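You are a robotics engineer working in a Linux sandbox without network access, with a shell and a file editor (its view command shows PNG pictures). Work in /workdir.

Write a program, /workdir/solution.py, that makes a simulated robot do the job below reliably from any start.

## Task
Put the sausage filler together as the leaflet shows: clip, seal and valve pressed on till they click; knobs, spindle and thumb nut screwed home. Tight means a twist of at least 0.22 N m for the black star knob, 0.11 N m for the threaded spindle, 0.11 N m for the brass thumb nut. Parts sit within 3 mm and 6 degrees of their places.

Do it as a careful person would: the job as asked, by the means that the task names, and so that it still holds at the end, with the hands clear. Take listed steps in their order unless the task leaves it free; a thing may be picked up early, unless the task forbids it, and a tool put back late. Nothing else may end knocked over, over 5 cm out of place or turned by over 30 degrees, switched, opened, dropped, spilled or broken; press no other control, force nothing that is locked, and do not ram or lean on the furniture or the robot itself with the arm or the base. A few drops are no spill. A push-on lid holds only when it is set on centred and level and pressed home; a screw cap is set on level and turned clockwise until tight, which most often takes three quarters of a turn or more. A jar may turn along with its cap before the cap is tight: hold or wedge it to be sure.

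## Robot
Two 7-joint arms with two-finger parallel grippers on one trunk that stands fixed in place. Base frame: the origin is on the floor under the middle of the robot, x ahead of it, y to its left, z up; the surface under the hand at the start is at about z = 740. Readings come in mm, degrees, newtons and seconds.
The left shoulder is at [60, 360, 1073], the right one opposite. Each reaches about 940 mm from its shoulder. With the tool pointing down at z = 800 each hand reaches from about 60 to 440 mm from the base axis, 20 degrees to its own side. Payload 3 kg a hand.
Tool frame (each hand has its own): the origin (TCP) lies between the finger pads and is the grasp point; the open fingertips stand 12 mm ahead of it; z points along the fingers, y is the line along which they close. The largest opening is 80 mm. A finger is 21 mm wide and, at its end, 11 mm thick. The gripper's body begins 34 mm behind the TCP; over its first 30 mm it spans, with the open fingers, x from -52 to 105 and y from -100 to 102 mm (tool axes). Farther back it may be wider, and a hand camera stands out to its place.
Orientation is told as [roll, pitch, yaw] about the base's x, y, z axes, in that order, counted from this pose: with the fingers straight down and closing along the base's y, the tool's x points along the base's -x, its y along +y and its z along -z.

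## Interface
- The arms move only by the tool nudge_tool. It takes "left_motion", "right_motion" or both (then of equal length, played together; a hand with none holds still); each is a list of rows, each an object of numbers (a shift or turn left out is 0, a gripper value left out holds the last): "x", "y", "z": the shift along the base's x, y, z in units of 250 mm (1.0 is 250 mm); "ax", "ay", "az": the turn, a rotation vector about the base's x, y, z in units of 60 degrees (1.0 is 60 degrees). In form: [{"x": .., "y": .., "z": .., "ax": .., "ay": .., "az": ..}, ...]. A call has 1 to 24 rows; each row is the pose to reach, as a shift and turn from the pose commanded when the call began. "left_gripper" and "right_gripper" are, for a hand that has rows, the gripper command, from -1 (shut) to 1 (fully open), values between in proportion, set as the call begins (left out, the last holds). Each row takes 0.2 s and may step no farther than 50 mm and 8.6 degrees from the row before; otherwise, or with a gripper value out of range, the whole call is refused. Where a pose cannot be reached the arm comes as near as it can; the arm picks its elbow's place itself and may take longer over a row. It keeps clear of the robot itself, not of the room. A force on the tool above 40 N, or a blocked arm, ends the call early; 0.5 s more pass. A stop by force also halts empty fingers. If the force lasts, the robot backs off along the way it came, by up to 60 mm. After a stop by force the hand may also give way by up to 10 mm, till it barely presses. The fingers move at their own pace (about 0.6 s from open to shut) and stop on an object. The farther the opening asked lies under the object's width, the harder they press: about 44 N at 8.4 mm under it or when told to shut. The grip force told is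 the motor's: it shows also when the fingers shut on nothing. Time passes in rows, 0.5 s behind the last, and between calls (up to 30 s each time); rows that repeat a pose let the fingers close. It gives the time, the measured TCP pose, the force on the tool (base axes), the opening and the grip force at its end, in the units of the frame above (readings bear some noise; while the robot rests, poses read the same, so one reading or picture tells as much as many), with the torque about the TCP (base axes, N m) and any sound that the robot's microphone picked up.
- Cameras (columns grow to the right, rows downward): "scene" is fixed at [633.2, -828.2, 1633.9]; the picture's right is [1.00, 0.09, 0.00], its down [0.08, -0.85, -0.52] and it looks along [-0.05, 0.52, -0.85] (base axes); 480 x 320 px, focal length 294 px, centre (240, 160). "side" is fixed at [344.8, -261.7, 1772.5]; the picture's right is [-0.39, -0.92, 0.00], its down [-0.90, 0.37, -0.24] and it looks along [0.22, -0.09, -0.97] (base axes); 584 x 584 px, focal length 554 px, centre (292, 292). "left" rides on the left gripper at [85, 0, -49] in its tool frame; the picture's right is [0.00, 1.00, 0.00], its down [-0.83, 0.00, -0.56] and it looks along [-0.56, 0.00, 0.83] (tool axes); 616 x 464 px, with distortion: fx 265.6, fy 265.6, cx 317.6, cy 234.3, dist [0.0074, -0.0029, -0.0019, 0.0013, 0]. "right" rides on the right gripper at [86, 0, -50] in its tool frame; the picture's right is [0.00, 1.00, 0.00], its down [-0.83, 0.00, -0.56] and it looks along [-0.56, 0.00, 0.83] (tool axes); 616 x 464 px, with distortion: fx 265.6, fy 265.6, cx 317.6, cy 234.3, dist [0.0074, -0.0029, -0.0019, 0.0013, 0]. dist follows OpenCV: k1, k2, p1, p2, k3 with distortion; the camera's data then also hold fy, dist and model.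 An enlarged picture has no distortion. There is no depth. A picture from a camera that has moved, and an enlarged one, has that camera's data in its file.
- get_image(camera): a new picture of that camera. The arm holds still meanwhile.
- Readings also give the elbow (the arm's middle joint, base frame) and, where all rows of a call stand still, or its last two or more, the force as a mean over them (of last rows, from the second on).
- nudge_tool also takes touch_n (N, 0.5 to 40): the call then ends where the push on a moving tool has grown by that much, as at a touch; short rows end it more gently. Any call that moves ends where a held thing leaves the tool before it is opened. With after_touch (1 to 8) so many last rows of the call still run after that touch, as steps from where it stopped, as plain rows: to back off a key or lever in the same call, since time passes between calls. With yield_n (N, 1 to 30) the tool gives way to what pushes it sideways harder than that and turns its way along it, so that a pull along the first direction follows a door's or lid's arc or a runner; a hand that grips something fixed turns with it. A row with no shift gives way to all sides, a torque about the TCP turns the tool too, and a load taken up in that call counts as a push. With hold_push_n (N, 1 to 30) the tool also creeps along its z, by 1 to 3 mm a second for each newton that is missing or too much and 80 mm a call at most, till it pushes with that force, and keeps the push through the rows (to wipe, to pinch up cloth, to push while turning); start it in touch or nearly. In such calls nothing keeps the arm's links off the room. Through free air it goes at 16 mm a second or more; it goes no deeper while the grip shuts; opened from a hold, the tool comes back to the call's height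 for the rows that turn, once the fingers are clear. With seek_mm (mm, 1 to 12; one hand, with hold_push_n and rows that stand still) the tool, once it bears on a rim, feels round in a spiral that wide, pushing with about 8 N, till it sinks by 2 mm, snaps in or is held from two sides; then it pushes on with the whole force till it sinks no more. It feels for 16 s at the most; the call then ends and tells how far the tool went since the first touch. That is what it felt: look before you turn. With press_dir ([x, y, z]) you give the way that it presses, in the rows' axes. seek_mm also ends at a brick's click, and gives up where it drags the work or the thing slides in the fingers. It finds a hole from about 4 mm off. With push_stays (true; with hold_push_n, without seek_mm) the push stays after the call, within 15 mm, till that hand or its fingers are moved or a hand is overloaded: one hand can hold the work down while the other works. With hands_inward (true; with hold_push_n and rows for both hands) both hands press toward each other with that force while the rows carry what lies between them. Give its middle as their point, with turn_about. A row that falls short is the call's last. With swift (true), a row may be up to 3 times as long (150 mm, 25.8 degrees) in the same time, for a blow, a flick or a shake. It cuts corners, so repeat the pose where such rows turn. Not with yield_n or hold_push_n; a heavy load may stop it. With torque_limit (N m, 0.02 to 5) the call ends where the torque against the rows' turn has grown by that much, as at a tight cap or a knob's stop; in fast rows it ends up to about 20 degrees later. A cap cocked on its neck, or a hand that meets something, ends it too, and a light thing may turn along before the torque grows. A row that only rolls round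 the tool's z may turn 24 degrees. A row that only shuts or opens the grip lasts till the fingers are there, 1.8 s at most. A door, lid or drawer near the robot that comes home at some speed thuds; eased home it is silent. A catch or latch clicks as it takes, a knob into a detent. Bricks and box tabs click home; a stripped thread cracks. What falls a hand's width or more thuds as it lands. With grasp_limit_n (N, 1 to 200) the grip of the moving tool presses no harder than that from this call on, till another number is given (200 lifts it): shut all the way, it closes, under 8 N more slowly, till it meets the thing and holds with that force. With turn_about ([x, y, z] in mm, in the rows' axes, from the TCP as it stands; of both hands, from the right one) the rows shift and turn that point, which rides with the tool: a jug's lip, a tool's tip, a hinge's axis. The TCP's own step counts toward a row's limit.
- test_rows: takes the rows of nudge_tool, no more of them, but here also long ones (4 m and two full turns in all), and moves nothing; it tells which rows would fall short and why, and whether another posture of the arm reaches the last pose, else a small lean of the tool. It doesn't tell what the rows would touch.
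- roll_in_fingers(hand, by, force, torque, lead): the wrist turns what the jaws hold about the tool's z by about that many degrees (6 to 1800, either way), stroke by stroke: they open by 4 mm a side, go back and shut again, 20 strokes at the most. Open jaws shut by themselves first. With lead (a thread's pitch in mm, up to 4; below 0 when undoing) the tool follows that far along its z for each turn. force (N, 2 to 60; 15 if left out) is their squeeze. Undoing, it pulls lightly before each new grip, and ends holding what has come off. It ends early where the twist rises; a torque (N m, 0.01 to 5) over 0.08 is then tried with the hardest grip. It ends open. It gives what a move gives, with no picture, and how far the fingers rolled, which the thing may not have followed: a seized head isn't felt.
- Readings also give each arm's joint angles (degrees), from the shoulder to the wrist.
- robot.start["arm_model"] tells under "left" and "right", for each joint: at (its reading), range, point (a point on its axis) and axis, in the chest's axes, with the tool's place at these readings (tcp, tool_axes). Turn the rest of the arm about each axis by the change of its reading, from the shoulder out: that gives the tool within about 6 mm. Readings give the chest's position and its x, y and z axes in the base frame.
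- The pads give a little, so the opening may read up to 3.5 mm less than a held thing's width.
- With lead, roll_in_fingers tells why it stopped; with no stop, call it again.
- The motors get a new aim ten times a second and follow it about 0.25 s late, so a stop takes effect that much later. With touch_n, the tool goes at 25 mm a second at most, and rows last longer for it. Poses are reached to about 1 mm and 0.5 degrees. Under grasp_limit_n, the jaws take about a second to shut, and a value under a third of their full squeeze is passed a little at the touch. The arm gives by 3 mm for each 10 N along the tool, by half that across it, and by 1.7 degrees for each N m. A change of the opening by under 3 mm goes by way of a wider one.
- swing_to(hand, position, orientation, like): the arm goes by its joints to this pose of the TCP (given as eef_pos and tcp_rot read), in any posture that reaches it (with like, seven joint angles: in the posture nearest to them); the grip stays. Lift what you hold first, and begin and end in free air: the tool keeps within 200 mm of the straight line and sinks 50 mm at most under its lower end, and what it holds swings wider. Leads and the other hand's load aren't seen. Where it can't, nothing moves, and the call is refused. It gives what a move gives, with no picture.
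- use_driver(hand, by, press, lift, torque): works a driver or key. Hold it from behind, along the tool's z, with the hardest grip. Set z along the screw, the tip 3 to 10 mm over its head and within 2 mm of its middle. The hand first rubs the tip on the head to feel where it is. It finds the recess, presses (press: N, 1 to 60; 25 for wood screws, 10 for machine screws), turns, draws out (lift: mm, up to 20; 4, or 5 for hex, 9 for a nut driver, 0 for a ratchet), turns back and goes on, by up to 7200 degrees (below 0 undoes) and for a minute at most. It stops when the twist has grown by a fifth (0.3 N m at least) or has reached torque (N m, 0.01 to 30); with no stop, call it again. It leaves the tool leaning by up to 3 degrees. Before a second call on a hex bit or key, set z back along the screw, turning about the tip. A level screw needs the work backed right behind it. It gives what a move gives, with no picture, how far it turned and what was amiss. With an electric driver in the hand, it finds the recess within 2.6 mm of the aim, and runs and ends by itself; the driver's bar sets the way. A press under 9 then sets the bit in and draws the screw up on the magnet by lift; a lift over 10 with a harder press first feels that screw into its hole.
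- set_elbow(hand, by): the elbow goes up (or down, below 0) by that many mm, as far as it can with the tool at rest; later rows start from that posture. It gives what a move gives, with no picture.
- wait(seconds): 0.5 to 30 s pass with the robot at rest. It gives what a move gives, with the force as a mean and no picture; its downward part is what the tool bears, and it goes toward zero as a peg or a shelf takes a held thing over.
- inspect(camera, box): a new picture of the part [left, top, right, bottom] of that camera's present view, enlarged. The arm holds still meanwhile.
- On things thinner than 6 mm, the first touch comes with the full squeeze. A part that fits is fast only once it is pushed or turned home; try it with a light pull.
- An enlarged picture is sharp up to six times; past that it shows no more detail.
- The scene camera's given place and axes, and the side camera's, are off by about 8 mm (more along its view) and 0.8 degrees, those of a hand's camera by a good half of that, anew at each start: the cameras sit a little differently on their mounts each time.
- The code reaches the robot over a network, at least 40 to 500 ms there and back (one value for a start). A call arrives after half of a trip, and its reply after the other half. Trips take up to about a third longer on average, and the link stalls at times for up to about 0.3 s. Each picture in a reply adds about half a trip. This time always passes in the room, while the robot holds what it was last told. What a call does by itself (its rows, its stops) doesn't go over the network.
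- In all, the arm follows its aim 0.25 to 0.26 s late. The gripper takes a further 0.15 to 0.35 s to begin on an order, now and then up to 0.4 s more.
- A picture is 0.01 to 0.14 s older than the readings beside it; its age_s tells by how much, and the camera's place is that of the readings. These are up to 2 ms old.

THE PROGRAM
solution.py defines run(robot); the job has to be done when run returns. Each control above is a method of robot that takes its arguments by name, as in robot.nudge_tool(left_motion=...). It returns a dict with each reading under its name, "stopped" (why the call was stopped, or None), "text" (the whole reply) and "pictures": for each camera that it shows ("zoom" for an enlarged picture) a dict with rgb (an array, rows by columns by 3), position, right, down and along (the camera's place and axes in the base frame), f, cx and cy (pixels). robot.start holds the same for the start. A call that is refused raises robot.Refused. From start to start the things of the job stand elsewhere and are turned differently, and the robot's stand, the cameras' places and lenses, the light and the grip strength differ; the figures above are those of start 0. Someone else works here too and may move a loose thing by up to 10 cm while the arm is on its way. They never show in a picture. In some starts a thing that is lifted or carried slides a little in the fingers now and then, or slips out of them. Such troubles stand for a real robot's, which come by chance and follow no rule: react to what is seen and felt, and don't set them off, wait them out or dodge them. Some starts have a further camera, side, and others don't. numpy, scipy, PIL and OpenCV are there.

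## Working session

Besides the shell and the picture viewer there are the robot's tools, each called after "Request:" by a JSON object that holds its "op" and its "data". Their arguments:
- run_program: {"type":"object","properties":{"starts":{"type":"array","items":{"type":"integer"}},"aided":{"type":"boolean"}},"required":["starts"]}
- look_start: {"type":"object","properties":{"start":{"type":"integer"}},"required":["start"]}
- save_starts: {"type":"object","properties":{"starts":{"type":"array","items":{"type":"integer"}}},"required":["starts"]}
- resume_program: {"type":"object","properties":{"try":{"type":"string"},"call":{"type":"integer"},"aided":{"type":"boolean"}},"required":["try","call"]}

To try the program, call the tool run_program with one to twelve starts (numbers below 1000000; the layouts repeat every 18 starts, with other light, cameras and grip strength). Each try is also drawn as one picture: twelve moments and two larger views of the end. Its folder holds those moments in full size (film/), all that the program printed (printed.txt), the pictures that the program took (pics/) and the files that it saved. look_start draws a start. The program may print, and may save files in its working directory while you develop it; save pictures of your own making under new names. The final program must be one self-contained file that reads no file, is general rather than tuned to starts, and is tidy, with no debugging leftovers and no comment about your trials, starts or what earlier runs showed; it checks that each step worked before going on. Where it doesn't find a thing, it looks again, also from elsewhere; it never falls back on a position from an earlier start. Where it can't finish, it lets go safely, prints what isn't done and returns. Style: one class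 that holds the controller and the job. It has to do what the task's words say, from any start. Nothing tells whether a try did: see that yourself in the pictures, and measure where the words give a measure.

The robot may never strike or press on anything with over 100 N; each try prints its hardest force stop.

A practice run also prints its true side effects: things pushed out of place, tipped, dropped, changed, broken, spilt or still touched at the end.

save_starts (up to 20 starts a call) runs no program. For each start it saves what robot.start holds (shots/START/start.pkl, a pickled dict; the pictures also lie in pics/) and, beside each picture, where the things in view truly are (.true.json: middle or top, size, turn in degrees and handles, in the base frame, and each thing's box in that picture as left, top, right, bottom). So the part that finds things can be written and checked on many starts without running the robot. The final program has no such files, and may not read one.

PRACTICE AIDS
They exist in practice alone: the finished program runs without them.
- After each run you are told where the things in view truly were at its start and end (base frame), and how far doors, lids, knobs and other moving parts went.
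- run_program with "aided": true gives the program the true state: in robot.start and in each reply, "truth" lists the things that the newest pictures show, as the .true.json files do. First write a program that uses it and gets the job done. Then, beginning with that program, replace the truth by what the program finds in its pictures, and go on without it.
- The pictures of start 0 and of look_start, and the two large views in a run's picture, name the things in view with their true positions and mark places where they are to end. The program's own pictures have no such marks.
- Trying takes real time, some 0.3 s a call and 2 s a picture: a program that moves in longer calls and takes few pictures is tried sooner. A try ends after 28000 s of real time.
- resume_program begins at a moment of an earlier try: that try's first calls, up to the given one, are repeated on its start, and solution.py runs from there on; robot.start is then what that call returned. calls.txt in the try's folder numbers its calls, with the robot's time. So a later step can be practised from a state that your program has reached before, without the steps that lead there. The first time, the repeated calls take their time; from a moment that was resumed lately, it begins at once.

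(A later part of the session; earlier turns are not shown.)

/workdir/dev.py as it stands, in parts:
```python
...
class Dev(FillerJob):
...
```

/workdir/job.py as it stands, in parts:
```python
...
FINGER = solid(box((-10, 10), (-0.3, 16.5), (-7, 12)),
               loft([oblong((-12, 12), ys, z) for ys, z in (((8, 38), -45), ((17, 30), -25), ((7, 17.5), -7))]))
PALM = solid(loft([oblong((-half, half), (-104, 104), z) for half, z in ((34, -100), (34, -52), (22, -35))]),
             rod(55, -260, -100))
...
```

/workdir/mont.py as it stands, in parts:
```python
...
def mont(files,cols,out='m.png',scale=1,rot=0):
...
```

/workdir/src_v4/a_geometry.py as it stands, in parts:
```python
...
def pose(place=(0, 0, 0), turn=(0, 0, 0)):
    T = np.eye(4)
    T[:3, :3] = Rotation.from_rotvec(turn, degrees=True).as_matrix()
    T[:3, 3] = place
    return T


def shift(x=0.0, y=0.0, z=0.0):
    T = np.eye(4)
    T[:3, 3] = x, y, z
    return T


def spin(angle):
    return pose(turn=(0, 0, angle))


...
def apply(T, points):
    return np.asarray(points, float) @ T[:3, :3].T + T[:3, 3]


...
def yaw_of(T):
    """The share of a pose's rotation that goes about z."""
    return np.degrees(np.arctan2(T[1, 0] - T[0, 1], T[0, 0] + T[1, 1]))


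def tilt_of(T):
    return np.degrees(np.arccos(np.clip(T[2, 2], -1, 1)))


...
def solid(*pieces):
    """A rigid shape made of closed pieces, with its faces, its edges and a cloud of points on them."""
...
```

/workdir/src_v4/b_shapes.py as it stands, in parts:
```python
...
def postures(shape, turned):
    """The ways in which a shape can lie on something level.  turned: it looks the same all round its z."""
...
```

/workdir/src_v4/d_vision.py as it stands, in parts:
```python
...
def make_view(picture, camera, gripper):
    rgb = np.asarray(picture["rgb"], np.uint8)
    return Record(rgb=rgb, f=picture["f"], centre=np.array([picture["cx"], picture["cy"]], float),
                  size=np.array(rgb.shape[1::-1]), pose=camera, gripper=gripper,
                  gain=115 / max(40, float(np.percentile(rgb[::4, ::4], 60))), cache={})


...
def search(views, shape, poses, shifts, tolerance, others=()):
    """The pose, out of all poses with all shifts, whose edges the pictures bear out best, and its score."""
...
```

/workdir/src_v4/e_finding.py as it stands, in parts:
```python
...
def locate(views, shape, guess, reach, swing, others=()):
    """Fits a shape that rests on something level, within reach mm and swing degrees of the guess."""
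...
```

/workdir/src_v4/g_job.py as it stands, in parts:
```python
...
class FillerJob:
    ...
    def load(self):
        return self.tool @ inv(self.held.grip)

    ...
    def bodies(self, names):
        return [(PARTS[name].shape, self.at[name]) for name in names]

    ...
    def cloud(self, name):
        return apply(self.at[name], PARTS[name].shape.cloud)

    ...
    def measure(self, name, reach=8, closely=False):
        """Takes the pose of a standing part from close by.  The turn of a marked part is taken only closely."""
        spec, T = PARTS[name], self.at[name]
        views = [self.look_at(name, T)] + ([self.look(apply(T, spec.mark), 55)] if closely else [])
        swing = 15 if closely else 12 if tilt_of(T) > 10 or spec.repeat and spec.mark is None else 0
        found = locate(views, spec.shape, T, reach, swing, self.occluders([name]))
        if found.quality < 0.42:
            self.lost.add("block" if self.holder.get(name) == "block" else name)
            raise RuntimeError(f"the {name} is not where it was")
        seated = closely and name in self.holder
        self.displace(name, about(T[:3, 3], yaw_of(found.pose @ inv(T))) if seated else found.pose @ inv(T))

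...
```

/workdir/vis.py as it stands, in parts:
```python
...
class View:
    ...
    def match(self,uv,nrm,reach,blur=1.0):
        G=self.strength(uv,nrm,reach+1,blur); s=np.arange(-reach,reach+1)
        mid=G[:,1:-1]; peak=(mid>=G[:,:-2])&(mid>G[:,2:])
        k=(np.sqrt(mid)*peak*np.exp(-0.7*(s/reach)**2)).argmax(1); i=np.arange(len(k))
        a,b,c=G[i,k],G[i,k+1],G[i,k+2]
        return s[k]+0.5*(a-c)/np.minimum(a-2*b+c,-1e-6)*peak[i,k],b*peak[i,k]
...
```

```bash
cd /workdir && ls runs/034_start37 | head -30; sed -n 974,983p runs/034_start37/calls.txt | cut -c1-330; echo; cat runs/034_start37/printed.txt | tail -30
```

```text
calls.txt
film
film.png
log.txt
o001_measure_barrel.jpg
o002_load1_barrel.jpg
o003_load1_barrel.jpg
o004_examine_barrel.jpg
o005_examine_barrel.jpg
o006_examine_barrel.jpg
o007_examine_barrel.jpg
o008_examine_barrel.jpg
o009_examine_barrel.jpg
o010_examine_barrel.jpg
o011_examine_barrel.jpg
o012_examine_barrel.jpg
o013_examine_barrel.jpg
o014_examine_barrel.jpg
o015_examine_barrel.jpg
o016_examine_barrel.jpg
o017_measure_clip.jpg
o018_load1_clip.jpg
o019_load1_clip.jpg
o020_examine_clip.jpg
o021_examine_clip.jpg
o022_measure_crank.jpg
o023_load1_crank.jpg
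o024_load1_crank.jpg
o025_measure_crank.jpg
o026_measure_barrel.jpg
974 1752.2 s inspect
975 1752.4 s inspect
976 1753.8 s nudge_tool
977 1758.8 s nudge_tool
978 1764.4 s nudge_tool
979 1766.6 s nudge_tool
980 1769.0 s nudge_tool
981 1770.6 s nudge_tool
982 1772.0 s nudge_tool
983 1776.8 s nudge_tool

    try: j.run()
         ~~~~~^^
  File "/workdir/job.py", line 2005, in run
    self.attempt(self.mount, name)
    ~~~~~~~~~~~~^^^^^^^^^^^^^^^^^^
  File "/workdir/dev.py", line 96, in attempt
    return FillerJob.attempt(s,logged,*a)
           ~~~~~~~~~~~~~~~~~^^^^^^^^^^^^^
  File "/workdir/job.py", line 1986, in attempt
    self.recover()
    ~~~~~~~~~~~~^^
  File "/workdir/dev.py", line 98, in recover
    try: FillerJob.recover(s)
         ~~~~~~~~~~~~~~~~~^^^
  File "/workdir/job.py", line 1979, in recover
    self.search_table(name, self.at[name][:3, 3])
    ~~~~~~~~~~~~~~~~~^^^^^^^^^^^^^^^^^^^^^^^^^^^^
  File "/workdir/dev.py", line 90, in search_table
    def search_table(s,name,*a): s.say('SEARCH',name); return FillerJob.search_table(s,name,*a)
                                                              ~~~~~~~~~~~~~~~~~~~~~~^^^^^^^^^^^
  File "/workdir/job.py", line 1227, in search_table
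    found = self.find(name, views)
  File "/workdir/job.py", line 1177, in find
    found = self.identify(name, views, self.top & (cv2.dilate(taken, disc(4)) == 0))
  File "/workdir/job.py", line 1165, in identify
    seen = sightings(views, patches, self.table, allowed, 5 if "knob" in name else 3)
  File "/workdir/job.py", line 598, in sightings
    around = 0.5 * colour_map(views, "grey", table)[0] - 0.7 * maps[0]
                                                               ~~~~^^^
IndexError: list index out of range
```

```bash
cd /workdir && awk '/===== bridge/{p=1} /===== knob 2/{p=0} p' runs/034_start37/log.txt | cut -c1-200
```

```text
[696 1242s] ===== bridge real 1011s
[697 1242s] pick bridge right w32.5 twist 5 lean 0
[701 1248s]   #85 measure bridge [ 701.6 -554.5  740. ] q0.72 err [-0.4  0.5  0. ] yaw -0.7 tilt 0.0/0 
[708 1257s]   #86 load1 bridge [ 702.  -554.   771.9] q0.91 err [ 0.  -1.   0.9] yaw -0.2 tilt 0.4/0 slid [-0.5  0.  -0. ] [ 0.   0.4 -0.4]
[709 1259s]      [ 703.3 -554.   902.2] w 0.2 F [-1.   0.   0.7] {} stopped in row 8 (right hand): the held thing left the tool
[709 1259s] !!!!! TROUBLE the bridge slipped out of the fingers
[710 1261s] SEARCH bridge
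[717 1270s] ===== bridge real 1032s
[718 1270s] pick bridge right w32.5 twist 7 lean 0
[722 1280s]   #87 measure bridge [ 743.7 -618.5  740. ] q0.80 err [-0.3  0.5  0. ] yaw -0.6 tilt 0.0/180 
[728 1288s]   #88 load1 bridge [ 743.2 -619.3  772.1] q0.91 err [-0.7 -0.3  1.1] yaw -0.4 tilt 0.9/180 slid [ 0.4 -0.  -0.1] [ 0.1  1.  -0.2]
[735 1298s]   #89 filler base [ 647.7 -188.8  740. ] q0.81 err [ 0.2 -0.8  0. ] yaw -0.0 tilt 0.0/0 moved [ 0.6 -0.2] -0.4
[740 1305s]   #90 posts base [ 647.9 -188.5  740. ] q0.96 err [ 0.4 -0.5  0. ] yaw -0.1 tilt 0.0/0 moved [0.2 0.3] -0.1
[745 1313s]   #91 side base [ 647.9 -188.5  740. ] q0.82 err [ 0.4 -0.5  0. ] yaw -0.1 tilt 0.0/0 cam [ 372.2   75.6 1012.9] [1.4 1.1 0.6]
[745 1313s]   #92 load2 bridge [ 647.2 -188.3  904.9] q0.58 err [ 0.2 -0.3  3.9] yaw 0.3 tilt 0.0/179 slid [ 0.2 -0.  -0.1] [0.  0.1 0. ]
[749 1321s]      [ 647.6 -187.8  905.4] w 32.5 F [ 0.7  0.3 -1.7] {'touch_n': 3} stopped in row 20 TOUCH
[750 1326s]      [ 645.9 -188.5  891.9] w 32.5 F [0.4 0.1 0.5] {'touch_n': 4} stopped in row 21 TOUCH
[751 1328s]      [ 645.4 -188.5  891.9] w 32.5 F [0.6 0.4 0.2] {'touch_n': 6} stopped in row 5 TOUCH
[752 1330s]      [ 645.4 -188.5  891.9] w 32.5 F [-0.7  0.  -0.5] {'touch_n': 9} stopped in row 7 TOUCH
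[753 1332s]   push False  [ 0.4 -0.7 28.5]
[756 1333s]   #93 filler base [ 647.9 -188.8  740. ] q0.79 err [ 0.4 -0.8  0. ] yaw -0.2 tilt 0.0/0 moved [-0.1 -0.3] -0.1
[765 1344s]   #94 posts base [ 648.4 -188.5  740. ] q0.83 err [ 0.9 -0.5  0. ] yaw -0.3 tilt 0.0/0 moved [0.6 0.3] -0.1
[767 1344s]   #95 side base [ 648.4 -188.5  740. ] q0.81 err [ 0.9 -0.5  0. ] yaw -0.3 tilt 0.0/0 cam [ 373.8   76.3 1012.7] [1.5 0.9 0.2]
[767 1344s]   #96 load2 bridge [ 647.8 -188.   898.2] q0.73 err [-0.2  1.   0.2] yaw -0.3 tilt 0.3/180 slid [-0.6  0.1  3.9] [-0.3  0.2  0.2]
[769 1349s]      [ 649.1 -187.9  913. ] w 32.5 F [-2.8  1.4 -0.3] {'touch_n': 3} stopped in row 13 TOUCH
[770 1350s]      [ 648.2 -188.2  911.1] w 32.5 F [-2.5  0.5 -0.3] {'touch_n': 4} stopped in row 3 TOUCH
[771 1352s]      [ 648.6 -187.5  906.6] w 32.5 F [ 0.3  0.1 -2.3] {'touch_n': 6} stopped in row 7 TOUCH
[772 1358s]      [ 647.8 -188.4  891.7] w 32.5 F [ 0.5  0.6 -0.3] {'touch_n': 9} stopped in row 24 TOUCH
[772 1358s]   push True  [-0.5 -0.   0.2]
[776 1361s]   #97 filler base [ 647.7 -187.6  740. ] q0.84 err [0.2 0.4 0. ] yaw -0.1 tilt 0.0/0 moved [-0.7  0.8] 0.2
[778 1361s]   #98 side base [ 647.7 -187.6  740. ] q0.82 err [0.2 0.4 0. ] yaw -0.1 tilt 0.0/0 cam [ 372.    76.3 1012.8] [-0.2  0.4  0.1]
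[778 1361s]   #99 review bridge [ 648.2 -188.   874. ] q0.71 err [0.2 0.  0. ] yaw -0.3 tilt 0.0/180 off -0.1
[780 1370s] ===== knob 1 real 1128s
[781 1370s] pick knob 1 right w33.7 twist -34 lean 0
[785 1376s]   #100 measure knob 1 [ 431.6 -400.5  740. ] q1.00 err [0.6 0.5 0. ] yaw 0.3 tilt 0.0/0 
[791 1384s]   #101 load1 knob 1 [ 433.5 -400.6  771.8] q0.91 err [ 1.1  0.4 -0.3] yaw 0.4 tilt 1.7/0 slid [-1.4 -0.  -0.1] [ 0.1 -1.7  0. ]
[799 1394s]   #102 filler base [ 648.2 -187.6  740. ] q0.85 err [0.7 0.3 0. ] yaw -0.2 tilt 0.0/0 moved [ 0.4 -0. ] -0.1
[804 1403s]   #103 side base [ 648.2 -187.6  740. ] q0.76 err [0.7 0.3 0. ] yaw -0.2 tilt 0.0/0 cam [ 459.9   75.1 1026. ] [-2.3  0.7 -1.1]
[804 1403s]   #104 load2 knob 1 [ 648.2 -263.6  906.2] q0.96 err [0.1 1.5 0.2] yaw 10.8 tilt 0.7/2 slid [ 1.2  0.2 -0.9] [-0.1  0.7  3.2]
[808 1409s]      [ 648.3 -264.1  919.2] w 33.1 F [ 1.1 -0.4 -0.7] {'touch_n': 3} stopped in row 10 TOUCH
[809 1411s]      [ 647.6 -263.8  917.6] w 32.7 F [-0.3  0.7 -1. ] {'touch_n': 4} stopped in row 3 TOUCH
[810 1412s]      [ 647.6 -263.8  917.6] w 32.7 F [-0.2  0.   0. ] {'touch_n': 6} stopped in row 4 TOUCH
[811 1414s]      [ 647.6 -263.8  917.6] w 32.7 F [-3.3  0.5  1.2] {'touch_n': 9} stopped in row 5 TOUCH
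[813 1420s]      [ 647.6 -263.8  917.1] w 32.7 F [-0.1  0.  -0.2] {'touch_n': 3} stopped in row 3 TOUCH
[813 1420s]   pull True
[813 1420s]   push True  [1.2 0.1 8. ]
[857 1511s]      [ 647.5 -260.8  909.7] w 33.4 F [-1.3  3.  -0.6] {'torque_limit': 0.15} stopped in row 4 (right hand): the torque grew by the amount asked
[859 1525s]     roll_in_fingers [ 647.8 -260.9  909.7] w 51.6 F [ 0.6 -0.3 -0.3] {'hand': 'right', 'by': 240, 'torque': 0.38} fingers rolled: 1.0 | strokes: 2 | stopped: the twist at the wrist rose to
[863 1528s]   #105 filler base [ 648.  -187.2  740. ] q0.82 err [0.5 0.8 0. ] yaw -0.3 tilt 0.0/0 moved [-0.1  0.5] -0.1
[865 1528s]   #106 side base [ 648.  -187.2  740. ] q0.70 err [0.5 0.8 0. ] yaw -0.3 tilt 0.0/0 cam [ 461.1   76.1 1026.8] [-0.5  0.8 -0.1]
[865 1528s]   #107 review knob 1 [ 647.6 -262.2  888. ] q1.00 err [ 0.6  0.8 -0. ] yaw -0.2 tilt 0.0/0 off 0.8
```

```bash
cd /workdir && ls runs/034_start37/pics | sed -n 1,5p; ls runs/034_start37/pics | wc -l; cat mont.py; cat t10.py; python mont.py 2 1 0 runs/034_start37/pics/0701* runs/034_start37/pics/0722* 2>&1 | tail -1; ls runs/034_start37/pics | grep -E "^0?(701|722|708|728)"
```

```text
000_left.json
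000_left.png
000_right.json
000_right.png
000_scene.json
506
import sys
from PIL import Image, ImageDraw
def mont(files,cols,out='m.png',scale=1,rot=0):
    ims=[Image.open(f).convert('RGB').rotate(rot) for f in files]
    ims=[i.resize((int(i.width*scale),int(i.height*scale)),Image.LANCZOS) for i in ims]
    w=max(i.width for i in ims);h=max(i.height for i in ims)
    W=Image.new('RGB',(w*cols,h*((len(ims)+cols-1)//cols)))
    for k,i in enumerate(ims):
        ImageDraw.Draw(i).text((3,3),files[k].split('/')[-1],fill=(255,255,0))
        W.paste(i,((k%cols)*w,(k//cols)*h))
    W.save(out)
if __name__=='__main__':
    mont(sys.argv[4:],int(sys.argv[1]),scale=float(sys.argv[2]),rot=int(sys.argv[3]))
from dev import *
import json,sys
from PIL import Image
d='runs/033_start34/'
s=Dev(None,d+'state_133_trouble.pkl')
V={int(l.split()[0]):l.split()[2:] for l in open(d+'views.txt')}
import glob
P=dict(zip(V,sorted(int(f.split('/')[-1][:3]) for f in glob.glob(d+'pics/*_zoom.png'))))
def view(n):
    j=json.load(open(d+f'pics/{P[n]:03d}_zoom.json')); j['rgb']=np.array(Image.open(d+f'pics/{P[n]:03d}_zoom.png').convert('RGB'))
    T=np.eye(4); T[:3]=np.array(V[n],float).reshape(3,4); tool=T@inv(s.arm.mount)
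    return make_view(j,T,[(PALM, tool)] + [(FINGER, tool @ spin(a) @ shift(y=40)) for a in (0, 180)])
ns=[n for n in V if 133<n<165]; print(ns, s.at['barrel'][:3,3])
views=[view(n) for n in ns[:3]]
s.examine=lambda name,place: print('examine',place)
print(s.find('barrel',views)); t=time.time(); s.find_fallen('barrel',views); print(time.time()-t)
t=time.time(); f=locate_fallen(views,'barrel',np.array([680,-45,740.]),s.occluders(['barrel'])); print(f.quality,apply(f.pose,(0,0,50)),tilt_of(f.pose),time.time()-t)
cv2.imwrite('m.png',np.hstack([draw(v,[(SHAPES['barrel'],f.pose)],[]) for v in views[:2]])[...,::-1])
s.at['barrel']=f.pose
for hand in ('right','left'):
  with s.acting(hand):
    t=time.time(); pk=s.picks('barrel',s.points(['barrel'])); print(hand,len(pk),time.time()-t)
    pl=s.plan_aside('barrel',[]); print(time.time()-t,[(round(lean_of(f.pose@g.pose)),round(lean_of(T@g.pose)),round(tilt_of(T)),T[:2,3]) for g,T in pl])
pickle.dump(f.pose,open('lying.pkl','wb'))
T=f.pose; print(T[:3,2],T[:3,3]); pts=s.points(['barrel'])
for g in turning_grips('barrel',T):
    tool=T@g.pose
    print(tool[:3,3],round(lean_of(tool)),round(tool[2,0],1),round(strain(s.arm,tool),1),np.array(headroom(tool,740)),np.array(clearance(s.arm,tool,hand_boxes(g.opening),pts)),round(distances(g.pose, HAND, SHAPES['barrel'].cloud).min(),1))
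FileNotFoundError: [Errno 2] No such file or directory: 'runs/034_start37/pics/0701*'
722_zoom.json
722_zoom.png
```

```bash
cd /workdir && awk '/===== knob 1/{p=1} p' runs/034_start28/log.txt | grep -v "filler base\|side base" | cut -c1-170 | sed -E 's/ +/ /g' | head -120
```

```text
[522 961s] ===== knob 1 real 724s
[523 961s] pick knob 1 right w33.7 twist -140 lean 0
[527 966s] #70 measure knob 1 [427.9 -58.1 740. ] q0.79 err [-4.1 6.9 -0. ] yaw -5.1 tilt 0.0/180 
[535 978s] #71 load1 knob 1 [431.3 -65. 766.6] q0.76 err [-0.9 2.3 -5.7] yaw -5.3 tilt 11.4/180 slid [-3.5 -0.3 5.8] [ 0. -11.3 0.1]
[547 1000s] #74 load2 knob 1 [ 658.4 -149.4 899.7] q0.82 err [ 2.5 -1.7 -11.7] yaw -1.2 tilt 14.7/169 slid [-5.6 0.6 4.7] [ 0.9 14.7 -3.8]
[553 1004s] #77 load2 knob 1 [ 654.8 -147.1 905.6] q0.74 err [ -0.5 -0.6 -12.5] yaw -1.1 tilt 3.9/177 slid [ 0.8 -0.3 0.3] [-0.1 -3.9 -1.2]
[558 1007s] #80 load2 knob 1 [ 656.1 -147.8 904.8] q0.79 err [ 0.1 -0.9 -12.2] yaw -0.9 tilt 0.2/179 slid [-0.3 -0.1 0.4] [ 0. -0.1 -0.3]
[563 1026s] pull False
[564 1028s] push False [ 0.3 -0.4 14.2]
[579 1054s] #83 load2 knob 1 [ 655.9 -148. 901.2] q0.79 err [ -0.1 -0.1 -11.8] yaw -1.2 tilt 0.4/179 slid [-0.6 0.1 0.6] [-0.1 -0.5 0.1]
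[586 1074s] pull False
[587 1075s] push False [-0.2 -0. 13.8]
[601 1102s] #86 load2 knob 1 [ 655.4 -147.7 902.4] q0.79 err [ -0.5 0.2 -12.6] yaw -1.0 tilt 0.8/179 slid [ 0.4 0.1 -0.2] [ 0. -0.7 -0.1]
[606 1119s] pull False
[607 1121s] push False [ 1.8 0.2 14.1]
[615 1144s] pull False
[616 1146s] push False [ 1.1 0.4 13.9]
[622 1167s] pull False
[623 1168s] push False [-1.8 1.7 14.1]
[631 1191s] pull False
[632 1193s] push False [-0.3 -0.4 13.9]
[639 1215s] pull False
[640 1217s] push False [ 0.7 -1.2 13.9]
[648 1240s] pull False
[649 1241s] push False [ 0. -1.9 13.7]
[663 1269s] #89 load2 knob 1 [ 655.4 -147.1 901.1] q0.76 err [ -0.8 -0. -11.9] yaw -5.8 tilt 1.4/177 slid [-1.8 -0.6 0.6] [ 0.4 1.4 -4.2]
[668 1272s] #92 load2 knob 1 [ 655.6 -147.6 901.6] q0.79 err [ -1.5 0.4 -12.4] yaw -3.8 tilt 0.5/178 slid [-0.5 -0.2 0.2] [ 0.1 0.4 -2.3]
[673 1290s] pull False
[674 1292s] push False [ 2.9 0.2 14.2]
[680 1313s] pull False
[681 1315s] push False [ 1.9 1.3 13.8]
[689 1338s] pull False
[690 1340s] push False [ 0.3 2.3 14.3]
[694 1355s] [ 643.8 -143.1 925.2] w 15.0 F [-0.5 0.1 -0.2] {'torque_limit': 0.3} stopped in row 24 (right hand): the held thing left the tool
[694 1355s] !!!!! TROUBLE the knob 1 slipped out of the fingers
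[699 1368s] [ 635.7 -151.2 1054. ] w 79.7 F [ 0. -0.5 0. ] {'right_gripper': 1.0} heard: thud, thud
[706 1378s] #95 review knob 1 [ 655.3 -147.2 895. ] q0.18 err [ 205.3 -130.2 155. ] yaw -23.7 tilt 0.0/180 off None
[708 1387s] SEARCH knob 1
[718 1403s] knob? [456.9 -19.7] False [0.99, 0.8]
[730 1424s] #96 examine knob 1 [449.4 -17.3 765.9] q0.84 err [-0.7 -0.4 -0.1] yaw 25.5 tilt 179.2/180 [465. -22.5] True
[730 1424s] ===== knob 1 real 1034s
[730 1424s] !!!!! TROUBLE there is no way to take the knob 1
[731 1429s] ===== knob 1 real 1038s
[731 1429s] !!!!! TROUBLE there is no way to take the knob 1
[732 1434s] ===== knob 1 real 1042s
[732 1434s] !!!!! TROUBLE there is no way to take the knob 1
[733 1438s] ===== knob 1 real 1045s
[733 1438s] !!!!! TROUBLE there is no way to take the knob 1
[734 1442s] ===== knob 1 real 1052s
[734 1442s] !!!!! TROUBLE there is no way to take the knob 1
[735 1445s] ===== knob 1 real 1056s
[735 1445s] !!!!! TROUBLE there is no way to take the knob 1
[736 1448s] ===== knob 1 real 1059s
[736 1448s] !!!!! TROUBLE there is no way to take the knob 1
[738 1457s] real 1063.934264421463 cpu 105.185084794
```

```bash
cd /workdir && for r in $(ls runs | cut -d_ -f1 | sort -u | tail -14); do n=$(ls -d runs/${r}_* | wc -l); echo -n "$r ($n): "; cat runs/${r}_*/log.txt 2>/dev/null | grep -E "TROUBLE" | grep -oE "the [a-z]+( [12])? (slipped|is not where it was)" | sed 's/the //; s/ is not where it was/?/; s/ slipped/!/' | sort | uniq -c | tr -s ' ' | tr '\n' ' '; echo; done; ls runs/034_start37/pics | grep zoom.png | wc -l; wc -l runs/034_start37/views.txt
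```

```text
021 (1): 
022 (1): 
023 (1): 
024 (4): 
025 (8): 
026 (1): 
027 (1): 
028 (9): 
029 (12):  1 bridge?  2 filler?  2 nozzle?  1 piston!  8 piston?  1 seal! 
030 (1): 
031 (3): 
032 (12):  1 base?  2 crank!  1 knob 2!  3 nut!  1 piston!  1 seal! 
033 (10):  2 barrel!  1 barrel?  3 bridge!  1 clip!  2 knob 1!  1 knob 1?  1 knob 2!  1 nut!  1 piston!  1 piston?  1 seal! 
034 (8):  1 barrel?  2 bridge!  1 bridge?  2 knob 1!  1 piston?  1 spindle! 
249
249 runs/034_start37/views.txt
```

```bash
cd /workdir && cat > vw.py <<'EOF'
"""views of a run, by call number"""
from dev import *
import json,sys,glob
from PIL import Image
class Run:
    def __init__(s,d):
        s.d=d=glob.glob('runs/'+d+'*')[0]+'/'
        s.V={int(l.split()[0]):l.split()[1:] for l in open(d+'views.txt')}
        s.P=dict(zip(s.V,sorted(glob.glob(d+'pics/*_zoom.png'),key=lambda f:int(f.split('/')[-1].split('_')[0]))))
    def state(s,n):
        f=max((f for f in glob.glob(s.d+'state_*') if int(f.split('_')[-2])<=n),key=lambda f:int(f.split('_')[-2]))
        return Dev(None,f)
    def view(s,n,width=80):
        j=json.load(open(s.P[n][:-3]+'json')); j['rgb']=np.array(Image.open(s.P[n]).convert('RGB'))
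        T=np.eye(4); T[:3]=np.array(s.V[n][1:],float).reshape(3,4); tool=T@inv(s.state(n).arms[s.V[n][0]].mount)
        return make_view(j,T,[(PALM, tool)] + [(FINGER, tool @ spin(a) @ shift(y=width/2)) for a in (0, 180)])
EOF
python - <<'EOF'
from vw import *
r=Run('034_start37')
from mont import mont
mont([r.P[n] for n in (701,722,708,728)],2,rot=180)
EOF
```

```text
(no output)
```

View /workdir/m.png

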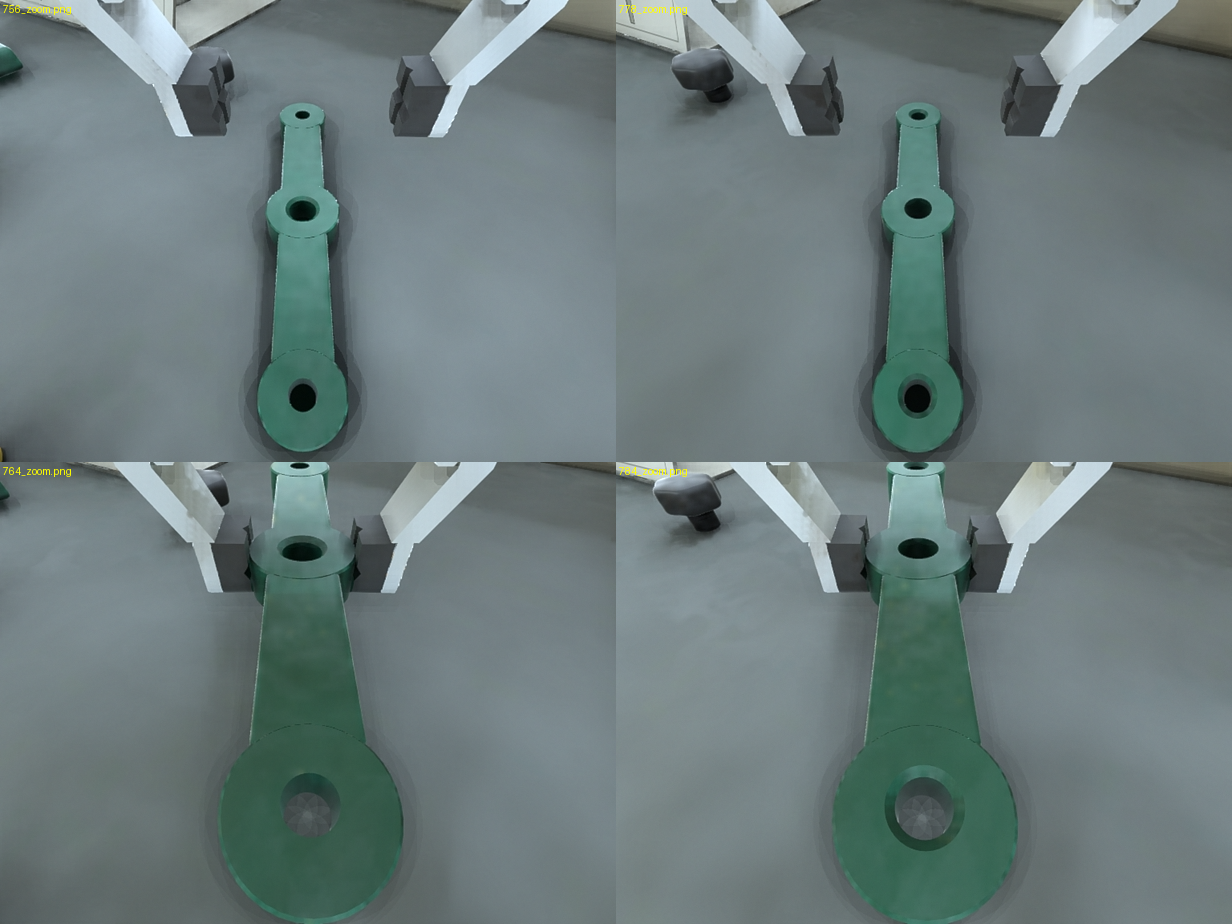

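```bash
cd /workdir && awk '/===== lay knob/{p=1} /===== nozzle/{p=0} p' runs/034_start28/log.txt | grep -v "filler base\|side base" | cut -c1-190 | sed -E 's/ +/ /g' | head -40
```

```text
[96 205s] ===== lay knob 1
[97 205s] pick knob 1 right w33.7 twist -87 lean 18
[102 227s] #6 measure knob 1 [ 411. -189.2 740. ] q0.99 err [ 0. -0.2 0. ] yaw -0.2 tilt 0.0/0 
[111 239s] #7 load1 knob 1 [ 411.9 -188.7 772.4] q0.91 err [ 2. -0.7 1.4] yaw -0.3 tilt 0.1/0 slid [-0.8 0.5 -0. ] [-0. 0.1 0.1]
[111 239s] set down [ 404.2 -112.5 747.1]
[115 250s] #8 load1 knob 1 [ 402.6 -112.2 772.5] q0.89 err [-0.3 1. -1.4] yaw 10.8 tilt 57.1/57 slid [-0.2 0.1 0. ] [ 0.1 0.3 -0.1]
[117 254s] [ 399.4 -100.7 756.9] w 32.9 F [ 1. -0.1 1.4] {'touch_n': 5} stopped in row 7 TOUCH
[131 280s] #9 examine knob 1 [ 403.9 -115.3 747.4] q0.86 err [-0.7 0.2 0.2] yaw 19.3 tilt 58.1/56 [399.3 -99.9 756.1] True
[132 284s] SEARCH knob 1
[143 302s] knob? [ 400.4 -101.7] True [0.61, 0.69]
[155 322s] #10 examine knob 1 [ 403.8 -115. 747. ] q0.85 err [-0.6 0.6 -0.1] yaw 18.0 tilt 58.3/56 [ 398.1 -103. 756.2] True
[155 322s] ===== barrel real 254s
[156 322s] pick knob 1 right w33.7 twist 6 lean 40
[161 333s] #11 measure knob 1 [ 403.7 -114.4 747. ] q0.88 err [-0.4 1.2 -0.1] yaw 16.3 tilt 58.3/56 
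[169 345s] #12 load1 knob 1 [ 404.1 -117.1 785.4] q0.69 err [ 0. -1. 10.] yaw 14.6 tilt 54.2/54 slid [ 7.2 -0.2 -3.1] [-0. -4.1 -0.1]
[169 345s] set down [ 400. -100. 740.]
[170 348s] [ 398.7 -100.5 899. ] w 0.0 F [ 0.2 -0.1 0.9] {} stopped in row 6 (right hand): the held thing left the tool
[170 348s] !!!!! TROUBLE the knob 1 slipped out of the fingers
[171 351s] SEARCH knob 1
[181 367s] knob? [428.4 -72.1] True [0.84, 0.91]
[193 386s] #13 examine knob 1 [432.5 -66.2 740. ] q0.66 err [ 0.5 -1.2 -0. ] yaw -1.4 tilt 0.0/180 [426.9 -67.2 756.2] True
[193 386s] ===== barrel real 296s
[194 386s] pick clip right w37.4 twist 64 lean 0
[199 396s] #14 measure clip [ 531.6 -251.3 740. ] q0.97 err [-1.4 0.7 0. ] yaw 0.1 tilt 0.0/0 
[206 406s] #15 load1 clip [ 532.9 -254.1 771.3] q0.78 err [0.7 0.4 1.3] yaw -0.5 tilt 1.2/1 slid [1.6 0.3 0.1] [-0.2 1.2 0.5]
[206 406s] set down [ 525. -425. 740.]
[209 412s] #16 load1 clip [ 524.7 -425.1 764.9] q0.89 err [ 0.3 -0. -0.1] yaw -0.7 tilt 1.5/1 slid [-0.2 0.1 0.2] [ 0.1 1.5 -0. ]
[211 417s] [ 527.3 -424.3 783.8] w 37.1 F [-0.2 0.3 -0.3] {'touch_n': 5} stopped in row 9 TOUCH
[214 420s] #17 measure clip [ 524.5 -423.3 740. ] q0.95 err [-0.5 0.7 -0. ] yaw 0.2 tilt 0.0/0 
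[220 431s] #18 study barrel [674.6 22.3 740. ] q0.84 err [ 0.4 -1.2 0. ] yaw -0.1 tilt 0.0/0 
[221 431s] pick barrel right w3.6 twist 39 lean 0
[226 439s] #19 measure barrel [675.2 23. 740. ] q0.95 err [ 1. -0.5 0. ] yaw -0.1 tilt 0.0/0 
[232 448s] #20 load1 barrel [675.4 22.4 772.8] q0.96 err [ 0.1 -1.5 -0.2] yaw -0.0 tilt 0.2/0 slid [-0.5 0.3 -0.1] [-0.1 0.1 -2. ]
[246 472s] #23 load2 barrel [ 581.5 -144.8 789.6] q0.84 err [-1. 0.3 -0.4] yaw 0.7 tilt 0.1/0 slid [-0.3 -0.2 -0.7] [ 0.1 0. -0.6]
[249 486s] [ 589.1 -181.3 852.2] w 4.0 F [ 0. -0.8 -4.7] {'touch_n': 3} stopped in row 17 TOUCH
[250 487s] [ 589.4 -181.3 852.3] w 4.0 F [-0.6 -0.9 -5.7] {'touch_n': 4} stopped in row 2 TOUCH
[251 488s] [ 589.5 -181.3 852.4] w 4.0 F [-0.8 -0.5 -4.7] {'touch_n': 6} stopped in row 2 TOUCH
[252 490s] [ 589.4 -181.4 851.9] w 4.0 F [-1.3 0.5 -3.2] {'touch_n': 9} stopped in row 7 TOUCH
[252 490s] push True [0.6 0.8 2. ]
[258 494s] #26 review barrel [ 581.6 -142.1 760. ] q0.89 err [-1.2 0.9 -0. ] yaw 0.7 tilt 0.0/0 off 0.2
```

```bash
cd /workdir && awk '/===== lay barrel/{p=1} p' runs/034_start41/log.txt | cut -c1-200 | sed -E 's/ +/ /g' | head -32; grep -n "515 \|set down" runs/034_start41/log.txt | cut -c1-150
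```

```text
[38 105s] ===== lay barrel
[39 105s] pick barrel right w5 twist 1 lean 30
[44 118s] #1 measure barrel [753.6 104.2 740. ] q0.77 err [0.6 0.5 0. ] yaw -0.7 tilt 0.0/0 
[50 129s] #2 load1 barrel [753.5 103.3 771.4] q0.73 err [ 0.7 -2.2 -0.6] yaw -1.0 tilt 0.3/0 slid [ 0.7 -0.2 -0.1] [-0.4 0.1 -0.4]
[50 129s] set down [ 536.3 -558.5 780.2]
[54 143s] #3 load1 barrel [ 552.4 -545.3 775.7] q0.95 err [0.5 2.1 1. ] yaw -10.9 tilt 58.6/59 slid [ 2.3 0.1 -4.2] [ -0.1 -26.7 -0.3]
[55 148s] [ 568. -471.1 795.8] w 3.8 F [-0.2 -0.7 -5.1] {'touch_n': 8} the right wrist leant on something, up to 20 N
[56 150s] [ 572.2 -469.3 794.9] w 3.8 F [-1.1 -0.6 -2.7] {'touch_n': 5} the right wrist leant on something, up to 46 N | stopped in row 5 (right hand): the arm was blocked (hand on something out
[56 150s] !!!!! TROUBLE laying the hand met something
[56 150s] set down [ 515.2 -754.3 780.1]
[57 152s] [ 574.1 -470.1 856.5] w 4.2 F [ 0.5 0.2 -5.5] {} the right wrist leant on something, up to 12 N
[60 156s] #4 load1 barrel [ 521.1 -750.3 773.2] q0.72 err [ 0.4 -3.1 -1.6] yaw -27.4 tilt 65.1/65 slid [-5.5 -0.1 1.5] [ 0.5 -17.7 0.2]
[61 159s] [ 551.6 -662.6 808.9] w 4.2 F [-0.1 0. -5. ] {'touch_n': 8} the right wrist leant on something, up to 15 N | stopped in row 3 (right hand): the arm was blocked (hand on something out
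[61 159s] !!!!! TROUBLE the hand met something
[62 163s] [ 551.2 -661. 858.6] w 4.2 F [ 0.2 -0.3 -3.2] {'touch_n': 15} the right wrist leant on something, up to 4 N
[64 172s] [ 574. -691.7 1098.1] w 79.8 F [-0.6 0.2 -0.2] {'right_gripper': 1.0} heard: thud
[78 209s] [ 500.4 -300.9 751.6] w 39.9 F [0.1 0.1 0.3] {'touch_n': 3} stopped in row 15 TOUCH
[93 239s] calibrated [ 91.1 -0.4 -61.1] table 740.0 0.92 err [ 0.4 -0.1 -0. ] yaw -0.3 tilt 0.0/0
[93 239s] SEARCH barrel
[119 300s] !!!!! TROUBLE the barrel is not to be seen
[139 351s] [ 500.8 -297.8 751.8] w 40.2 F [0.3 0.6 0.1] {'touch_n': 3} stopped in row 14 TOUCH
[154 380s] calibrated [ 90.6 -1.6 -61.1] table 740.0 0.92 err [-0.4 -0.8 -0. ] yaw 0.0 tilt 0.0/0
[154 380s] SEARCH barrel
[182 445s] !!!!! TROUBLE the barrel is not to be seen
[202 496s] [ 498.5 -300.4 752.5] w 40.0 F [ 1.1 -0.1 -0.1] {'touch_n': 3} stopped in row 15 TOUCH
[217 525s] calibrated [ 91.1 -0.2 -61.6] table 740.0 0.91 err [-0.4 -0.6 0. ] yaw -0.6 tilt 0.0/0
[217 525s] SEARCH barrel
[243 585s] !!!!! TROUBLE the barrel is not to be seen
[263 636s] [ 500.5 -298.9 752.7] w 39.9 F [-0.1 -0.1 -0.7] {'touch_n': 3} stopped in row 14 TOUCH
[278 664s] calibrated [ 91.1 -1. -61.6] table 740.0 0.92 err [-0.2 -0.3 0. ] yaw -0.0 tilt 0.0/0
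[278 664s] SEARCH barrel
[306 729s] !!!!! TROUBLE the barrel is not to be seen
23:[50 129s] set down [ 536.3 -558.5  780.2]
28:[56 150s] set down [ 515.2 -754.3  780.1]
80:[496 1156s] set down [ 565.7 -494.5  746.8]
82:[515 1199s]   #6 examine barrel [ 565.7 -494.5  746.8] q0.09 err [ -7.5 149.6  19.6] yaw 32.6 tilt 9.7/90 [ 576.2 -494.7  793.9] False
83:[515 1199s] !!!!! TROUBLE the barrel did not stay where it was set down
```

View /workdir/runs/034_start41/film.png

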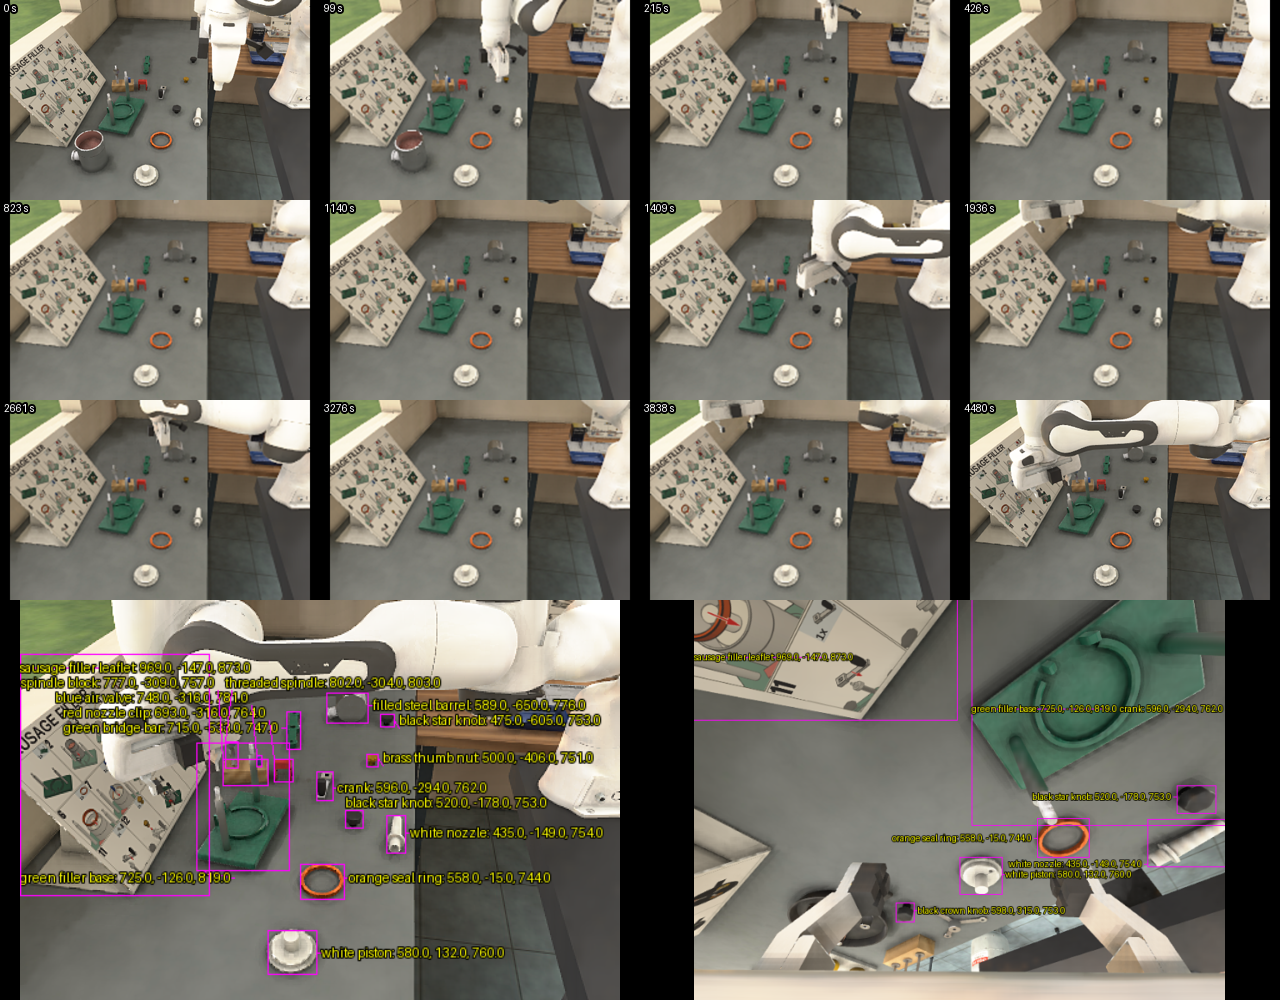

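```bash
cd /workdir && cat > t12.py <<'EOF'
from vw import *
import re
def cands(views,name,place,others):
    spec=PARTS[name]; out=[]
    for rest in postures(spec.shape, spec.repeat <= 90 or name == "piston"):
        swing = 180 if 5 < tilt_of(rest) < 175 else spec.repeat / 2
        l = locate(views, spec.shape, shift(*place) @ rest, 24, swing, others)
        T=l.pose
        slack = (2, 2, 1, 3, 3, 3) if 5<tilt_of(T)<175 else (2, 2, 0.5, 0, 0, 3)
        f = fit(views, [(spec.shape, T)], shift(*apply(T, spec.shape.cloud.mean(0))), slack, (3, 2, 1.2, 1), others)
        sc=search(views,spec.shape,[f.motion@T],np.zeros((1,3)),0.7,others)[1]
        out.append(f"{tilt_of(rest):.0f}: {l.quality:.2f} {f.quality:.2f} s{sc:.0f}")
    return ' | '.join(out)
for d in sorted(glob.glob('runs/034*')):
    r=Run(d[5:])
    for l in open(d+'/log.txt'):
        m=re.match(r'\[(\d+) .*examine (knob \d|nut|clip|piston|crank) .* tilt ([\d.]+)/(\d+) \[(.*)\] (True|False)',l)
        if m:
            n=int(m[1]); ns=[k for k in r.V if k<=n][-3:]; s=r.state(n)
            place=[float(x) for x in m[5].split()][:2]+[740]
            print(d[9:],m[2],m[3],m[4],cands([r.view(k) for k in ns],m[2],place,s.bodies(k for k in s.at if k!=m[2])))
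EOF
time python t12.py
```

```text
start20 nut 0.0 0 180: 0.63 0.60 s37 | 74: 0.63 0.61 s28 | 90: 0.63 0.65 s28 | 0: 0.88 0.93 s86
start20 piston 0.0 0 0: 0.74 0.74 s678 | 127: 0.34 0.32 s-66 | 180: 0.27 0.26 s-119
start22 nut 72.3 73 180: 0.52 0.54 s8 | 74: 0.77 0.74 s75 | 90: 0.52 0.60 s64 | 0: 0.55 0.56 s4
start22 nut 73.6 73 180: 0.59 0.59 s-7 | 74: 0.85 0.83 s100 | 90: 0.49 0.62 s61 | 0: 0.52 0.51 s-8
start22 nut 0.0 0 180: 0.48 0.50 s11 | 74: 0.51 0.52 s1 | 90: 0.50 0.53 s-11 | 0: 0.77 0.77 s53
start28 knob 1 58.1 56 180: 0.40 0.41 s-46 | 61: 0.74 0.85 s66 | 90: 0.50 0.49 s-20 | 0: 0.51 0.48 s2
start28 knob 1 58.3 56 180: 0.37 0.41 s-45 | 61: 0.77 0.85 s71 | 90: 0.46 0.47 s-25 | 0: 0.45 0.48 s-5
start28 knob 1 0.0 180 180: 0.67 0.63 s75 | 61: 0.57 0.65 s14 | 90: 0.56 0.56 s-1 | 0: 0.61 0.65 s10
start28 knob 1 179.2 180 180: 0.85 0.84 s92 | 61: 0.56 0.56 s2 | 90: 0.47 0.45 s-20 | 0: 0.62 0.62 s16
start33 nut 89.1 90 180: 0.63 0.63 s31 | 74: 0.74 0.78 s82 | 90: 0.91 0.90 s114 | 0: 0.68 0.68 s23
start33 nut 89.2 90 180: 0.65 0.66 s25 | 74: 0.74 0.75 s65 | 90: 0.90 0.87 s105 | 0: 0.68 0.66 s26
start33 nut 0.0 0 180: 0.59 0.58 s30 | 74: 0.63 0.64 s18 | 90: 0.64 0.58 s20 | 0: 0.89 0.93 s68
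start36 clip 90.5 90 90: 0.87 0.79 s369 | 90: 0.88 0.80 s369 | 90: 0.42 0.44 s-11 | 90: 0.37 0.38 s-31 | 180: 0.40 0.41 s-22 | 0: 0.36 0.36 s-69
start36 clip 90.8 90 90: 0.88 0.88 s465 | 90: 0.89 0.88 s459 | 90: 0.36 0.35 s-34 | 90: 0.32 0.36 s-32 | 180: 0.37 0.37 s-42 | 0: 0.36 0.38 s-72
start36 clip 0.0 0 90: 0.25 0.24 s-157 | 90: 0.25 0.25 s-159 | 90: 0.35 0.36 s-70 | 90: 0.35 0.36 s-60 | 180: 0.34 0.39 s-17 | 0: 0.91 0.90 s284
start37 clip 90.5 90 90: 0.92 0.92 s417 | 90: 0.93 0.92 s410 | 90: 0.35 0.36 s-13 | 90: 0.35 0.35 s-7 | 180: 0.40 0.39 s-14 | 0: 0.31 0.32 s-67
start37 clip 90.0 90 90: 0.88 0.85 s425 | 90: 0.88 0.86 s418 | 90: 0.35 0.36 s-30 | 90: 0.33 0.35 s-61 | 180: 0.36 0.38 s-60 | 0: 0.37 0.39 s-63
start37 clip 90.9 90 90: 0.88 0.85 s410 | 90: 0.87 0.83 s406 | 90: 0.26 0.28 s-98 | 90: 0.25 0.28 s-99 | 180: 0.22 0.23 s-190 | 0: 0.27 0.29 s-119
start37 clip 0.0 0 90: 0.26 0.26 s-187 | 90: 0.26 0.27 s-192 | 90: 0.28 0.29 s-166 | 90: 0.27 0.32 s-144 | 180: 0.37 0.34 s-95 | 0: 0.72 0.79 s213
start39 knob 1 57.5 56 180: 0.42 0.43 s-15 | 61: 0.79 0.85 s13 | 90: 0.51 0.51 s-2 | 0: 0.48 0.51 s-5
start39 knob 1 58.4 56 180: 0.29 0.29 s-60 | 61: 0.76 0.80 s78 | 90: 0.43 0.43 s-20 | 0: 0.51 0.49 s-4
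start39 knob 1 0.0 0 180: 0.22 0.25 s-74 | 61: 0.44 0.49 s9 | 90: 0.34 0.37 s-31 | 0: 0.99 0.98 s88
real	0m29.151s
user	0m28.801s
sys	0m0.272s
```

```bash
cd /workdir && cat > t13.py <<'EOF'
from vw import *
import re
def ring(r): return solid(rod(r,13.9,14.05))
R={r:ring(r) for r in (4.6,6.4,6.5,8.3)}
def q(views,T,r,x):
    f=fit(views,[(R[r],T@shift(x))],T@shift(x),(0.8,0.8,0,0,0,0),(1.5,1,0.7))
    return search(views,R[r],[f.motion@T@shift(x)],np.zeros((1,3)),0.4)[1]/(2*np.pi*r*0.67)/len(views)
for d in sorted(glob.glob('runs/03[34]*')):
    r=Run(d[5:])
    for l in open(d+'/log.txt'):
        m=re.match(r'\[(\d+) .*measure bridge \[(.*?)\] .* yaw ([-\d.]+) tilt ([\d.]+)/(\d+)',l)
        if m:
            n=int(m[1]); s=r.state(n); v=r.view(n)
            p=[float(x) for x in m[2].split()]
            f=locate([v],SHAPES['bridge'],shift(*p)@spin(yaw_of(v.pose@inv(s.arm.mount)@DOWN)),3,90)
            T=f.pose
            print(d[5:],m[5],f'q{f.quality:.2f}','centre 8.3/6.5 %.2f %.2f'%(q([v],T,8.3,0),q([v],T,6.5,0)),' ends 4.6/6.4',*['%.2f %.2f |'%(q([v],T,4.6,x),q([v],T,6.4,x)) for x in (75,-75)])
EOF
time python t13.py
```

```text
033_start18 0 q0.80 centre 8.3/6.5 0.49 0.90  ends 4.6/6.4 0.88 0.08 | 0.99 -0.56 |
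033_start24 0 q0.76 centre 8.3/6.5 0.56 0.80  ends 4.6/6.4 0.84 0.26 | 0.44 -0.48 |
033_start26 0 q0.77 centre 8.3/6.5 0.63 0.88  ends 4.6/6.4 0.90 0.21 | 1.01 -0.51 |
033_start28 0 q0.69 centre 8.3/6.5 0.48 0.77  ends 4.6/6.4 0.72 -0.04 | 0.86 -0.50 |
033_start28 0 q0.77 centre 8.3/6.5 0.62 0.58  ends 4.6/6.4 0.79 0.18 | 0.81 -0.50 |
033_start28 0 q0.77 centre 8.3/6.5 0.42 0.74  ends 4.6/6.4 0.74 0.19 | 0.93 -0.55 |
033_start28 0 q0.78 centre 8.3/6.5 0.56 0.76  ends 4.6/6.4 0.80 0.27 | 0.87 -0.54 |
033_start32 0 q0.82 centre 8.3/6.5 0.65 0.83  ends 4.6/6.4 0.77 0.21 | 1.03 -0.58 |
033_start35 0 q0.60 centre 8.3/6.5 0.35 0.57  ends 4.6/6.4 0.73 0.35 | 0.88 -0.44 |
033_start35 0 q0.83 centre 8.3/6.5 0.43 0.77  ends 4.6/6.4 0.93 -0.08 | 0.56 -0.33 |
033_start35 0 q0.82 centre 8.3/6.5 0.31 0.79  ends 4.6/6.4 0.92 -0.16 | 0.86 -0.42 |
033_start35 0 q0.83 centre 8.3/6.5 0.53 0.78  ends 4.6/6.4 0.83 0.05 | 1.02 -0.54 |
034_start20 0 q0.79 centre 8.3/6.5 0.60 0.88  ends 4.6/6.4 0.88 0.03 | 0.97 -0.52 |
034_start22 0 q0.77 centre 8.3/6.5 0.59 0.77  ends 4.6/6.4 0.82 0.16 | 0.93 -0.59 |
034_start22 0 q0.72 centre 8.3/6.5 0.46 0.79  ends 4.6/6.4 0.80 0.13 | 0.91 -0.58 |
034_start28 0 q0.69 centre 8.3/6.5 0.56 0.83  ends 4.6/6.4 0.81 0.20 | 0.93 -0.56 |
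034_start33 0 q0.16 centre 8.3/6.5 -0.46 -0.44  ends 4.6/6.4 -0.42 -0.44 | -0.41 -0.42 |
034_start33 0 q0.77 centre 8.3/6.5 0.19 0.84  ends 4.6/6.4 0.83 0.01 | 0.94 -0.35 |
034_start36 0 q0.76 centre 8.3/6.5 0.30 0.85  ends 4.6/6.4 0.80 -0.06 | 0.99 -0.57 |
034_start37 0 q0.76 centre 8.3/6.5 0.69 0.82  ends 4.6/6.4 0.62 0.06 | 0.80 -0.52 |
034_start37 180 q0.81 centre 8.3/6.5 -0.17 0.91  ends 4.6/6.4 0.84 0.69 | 0.73 0.50 |
034_start39 0 q0.75 centre 8.3/6.5 0.55 0.84  ends 4.6/6.4 0.83 0.22 | 0.92 -0.56 |
real	0m6.185s
user	0m6.217s
sys	0m0.120s
```

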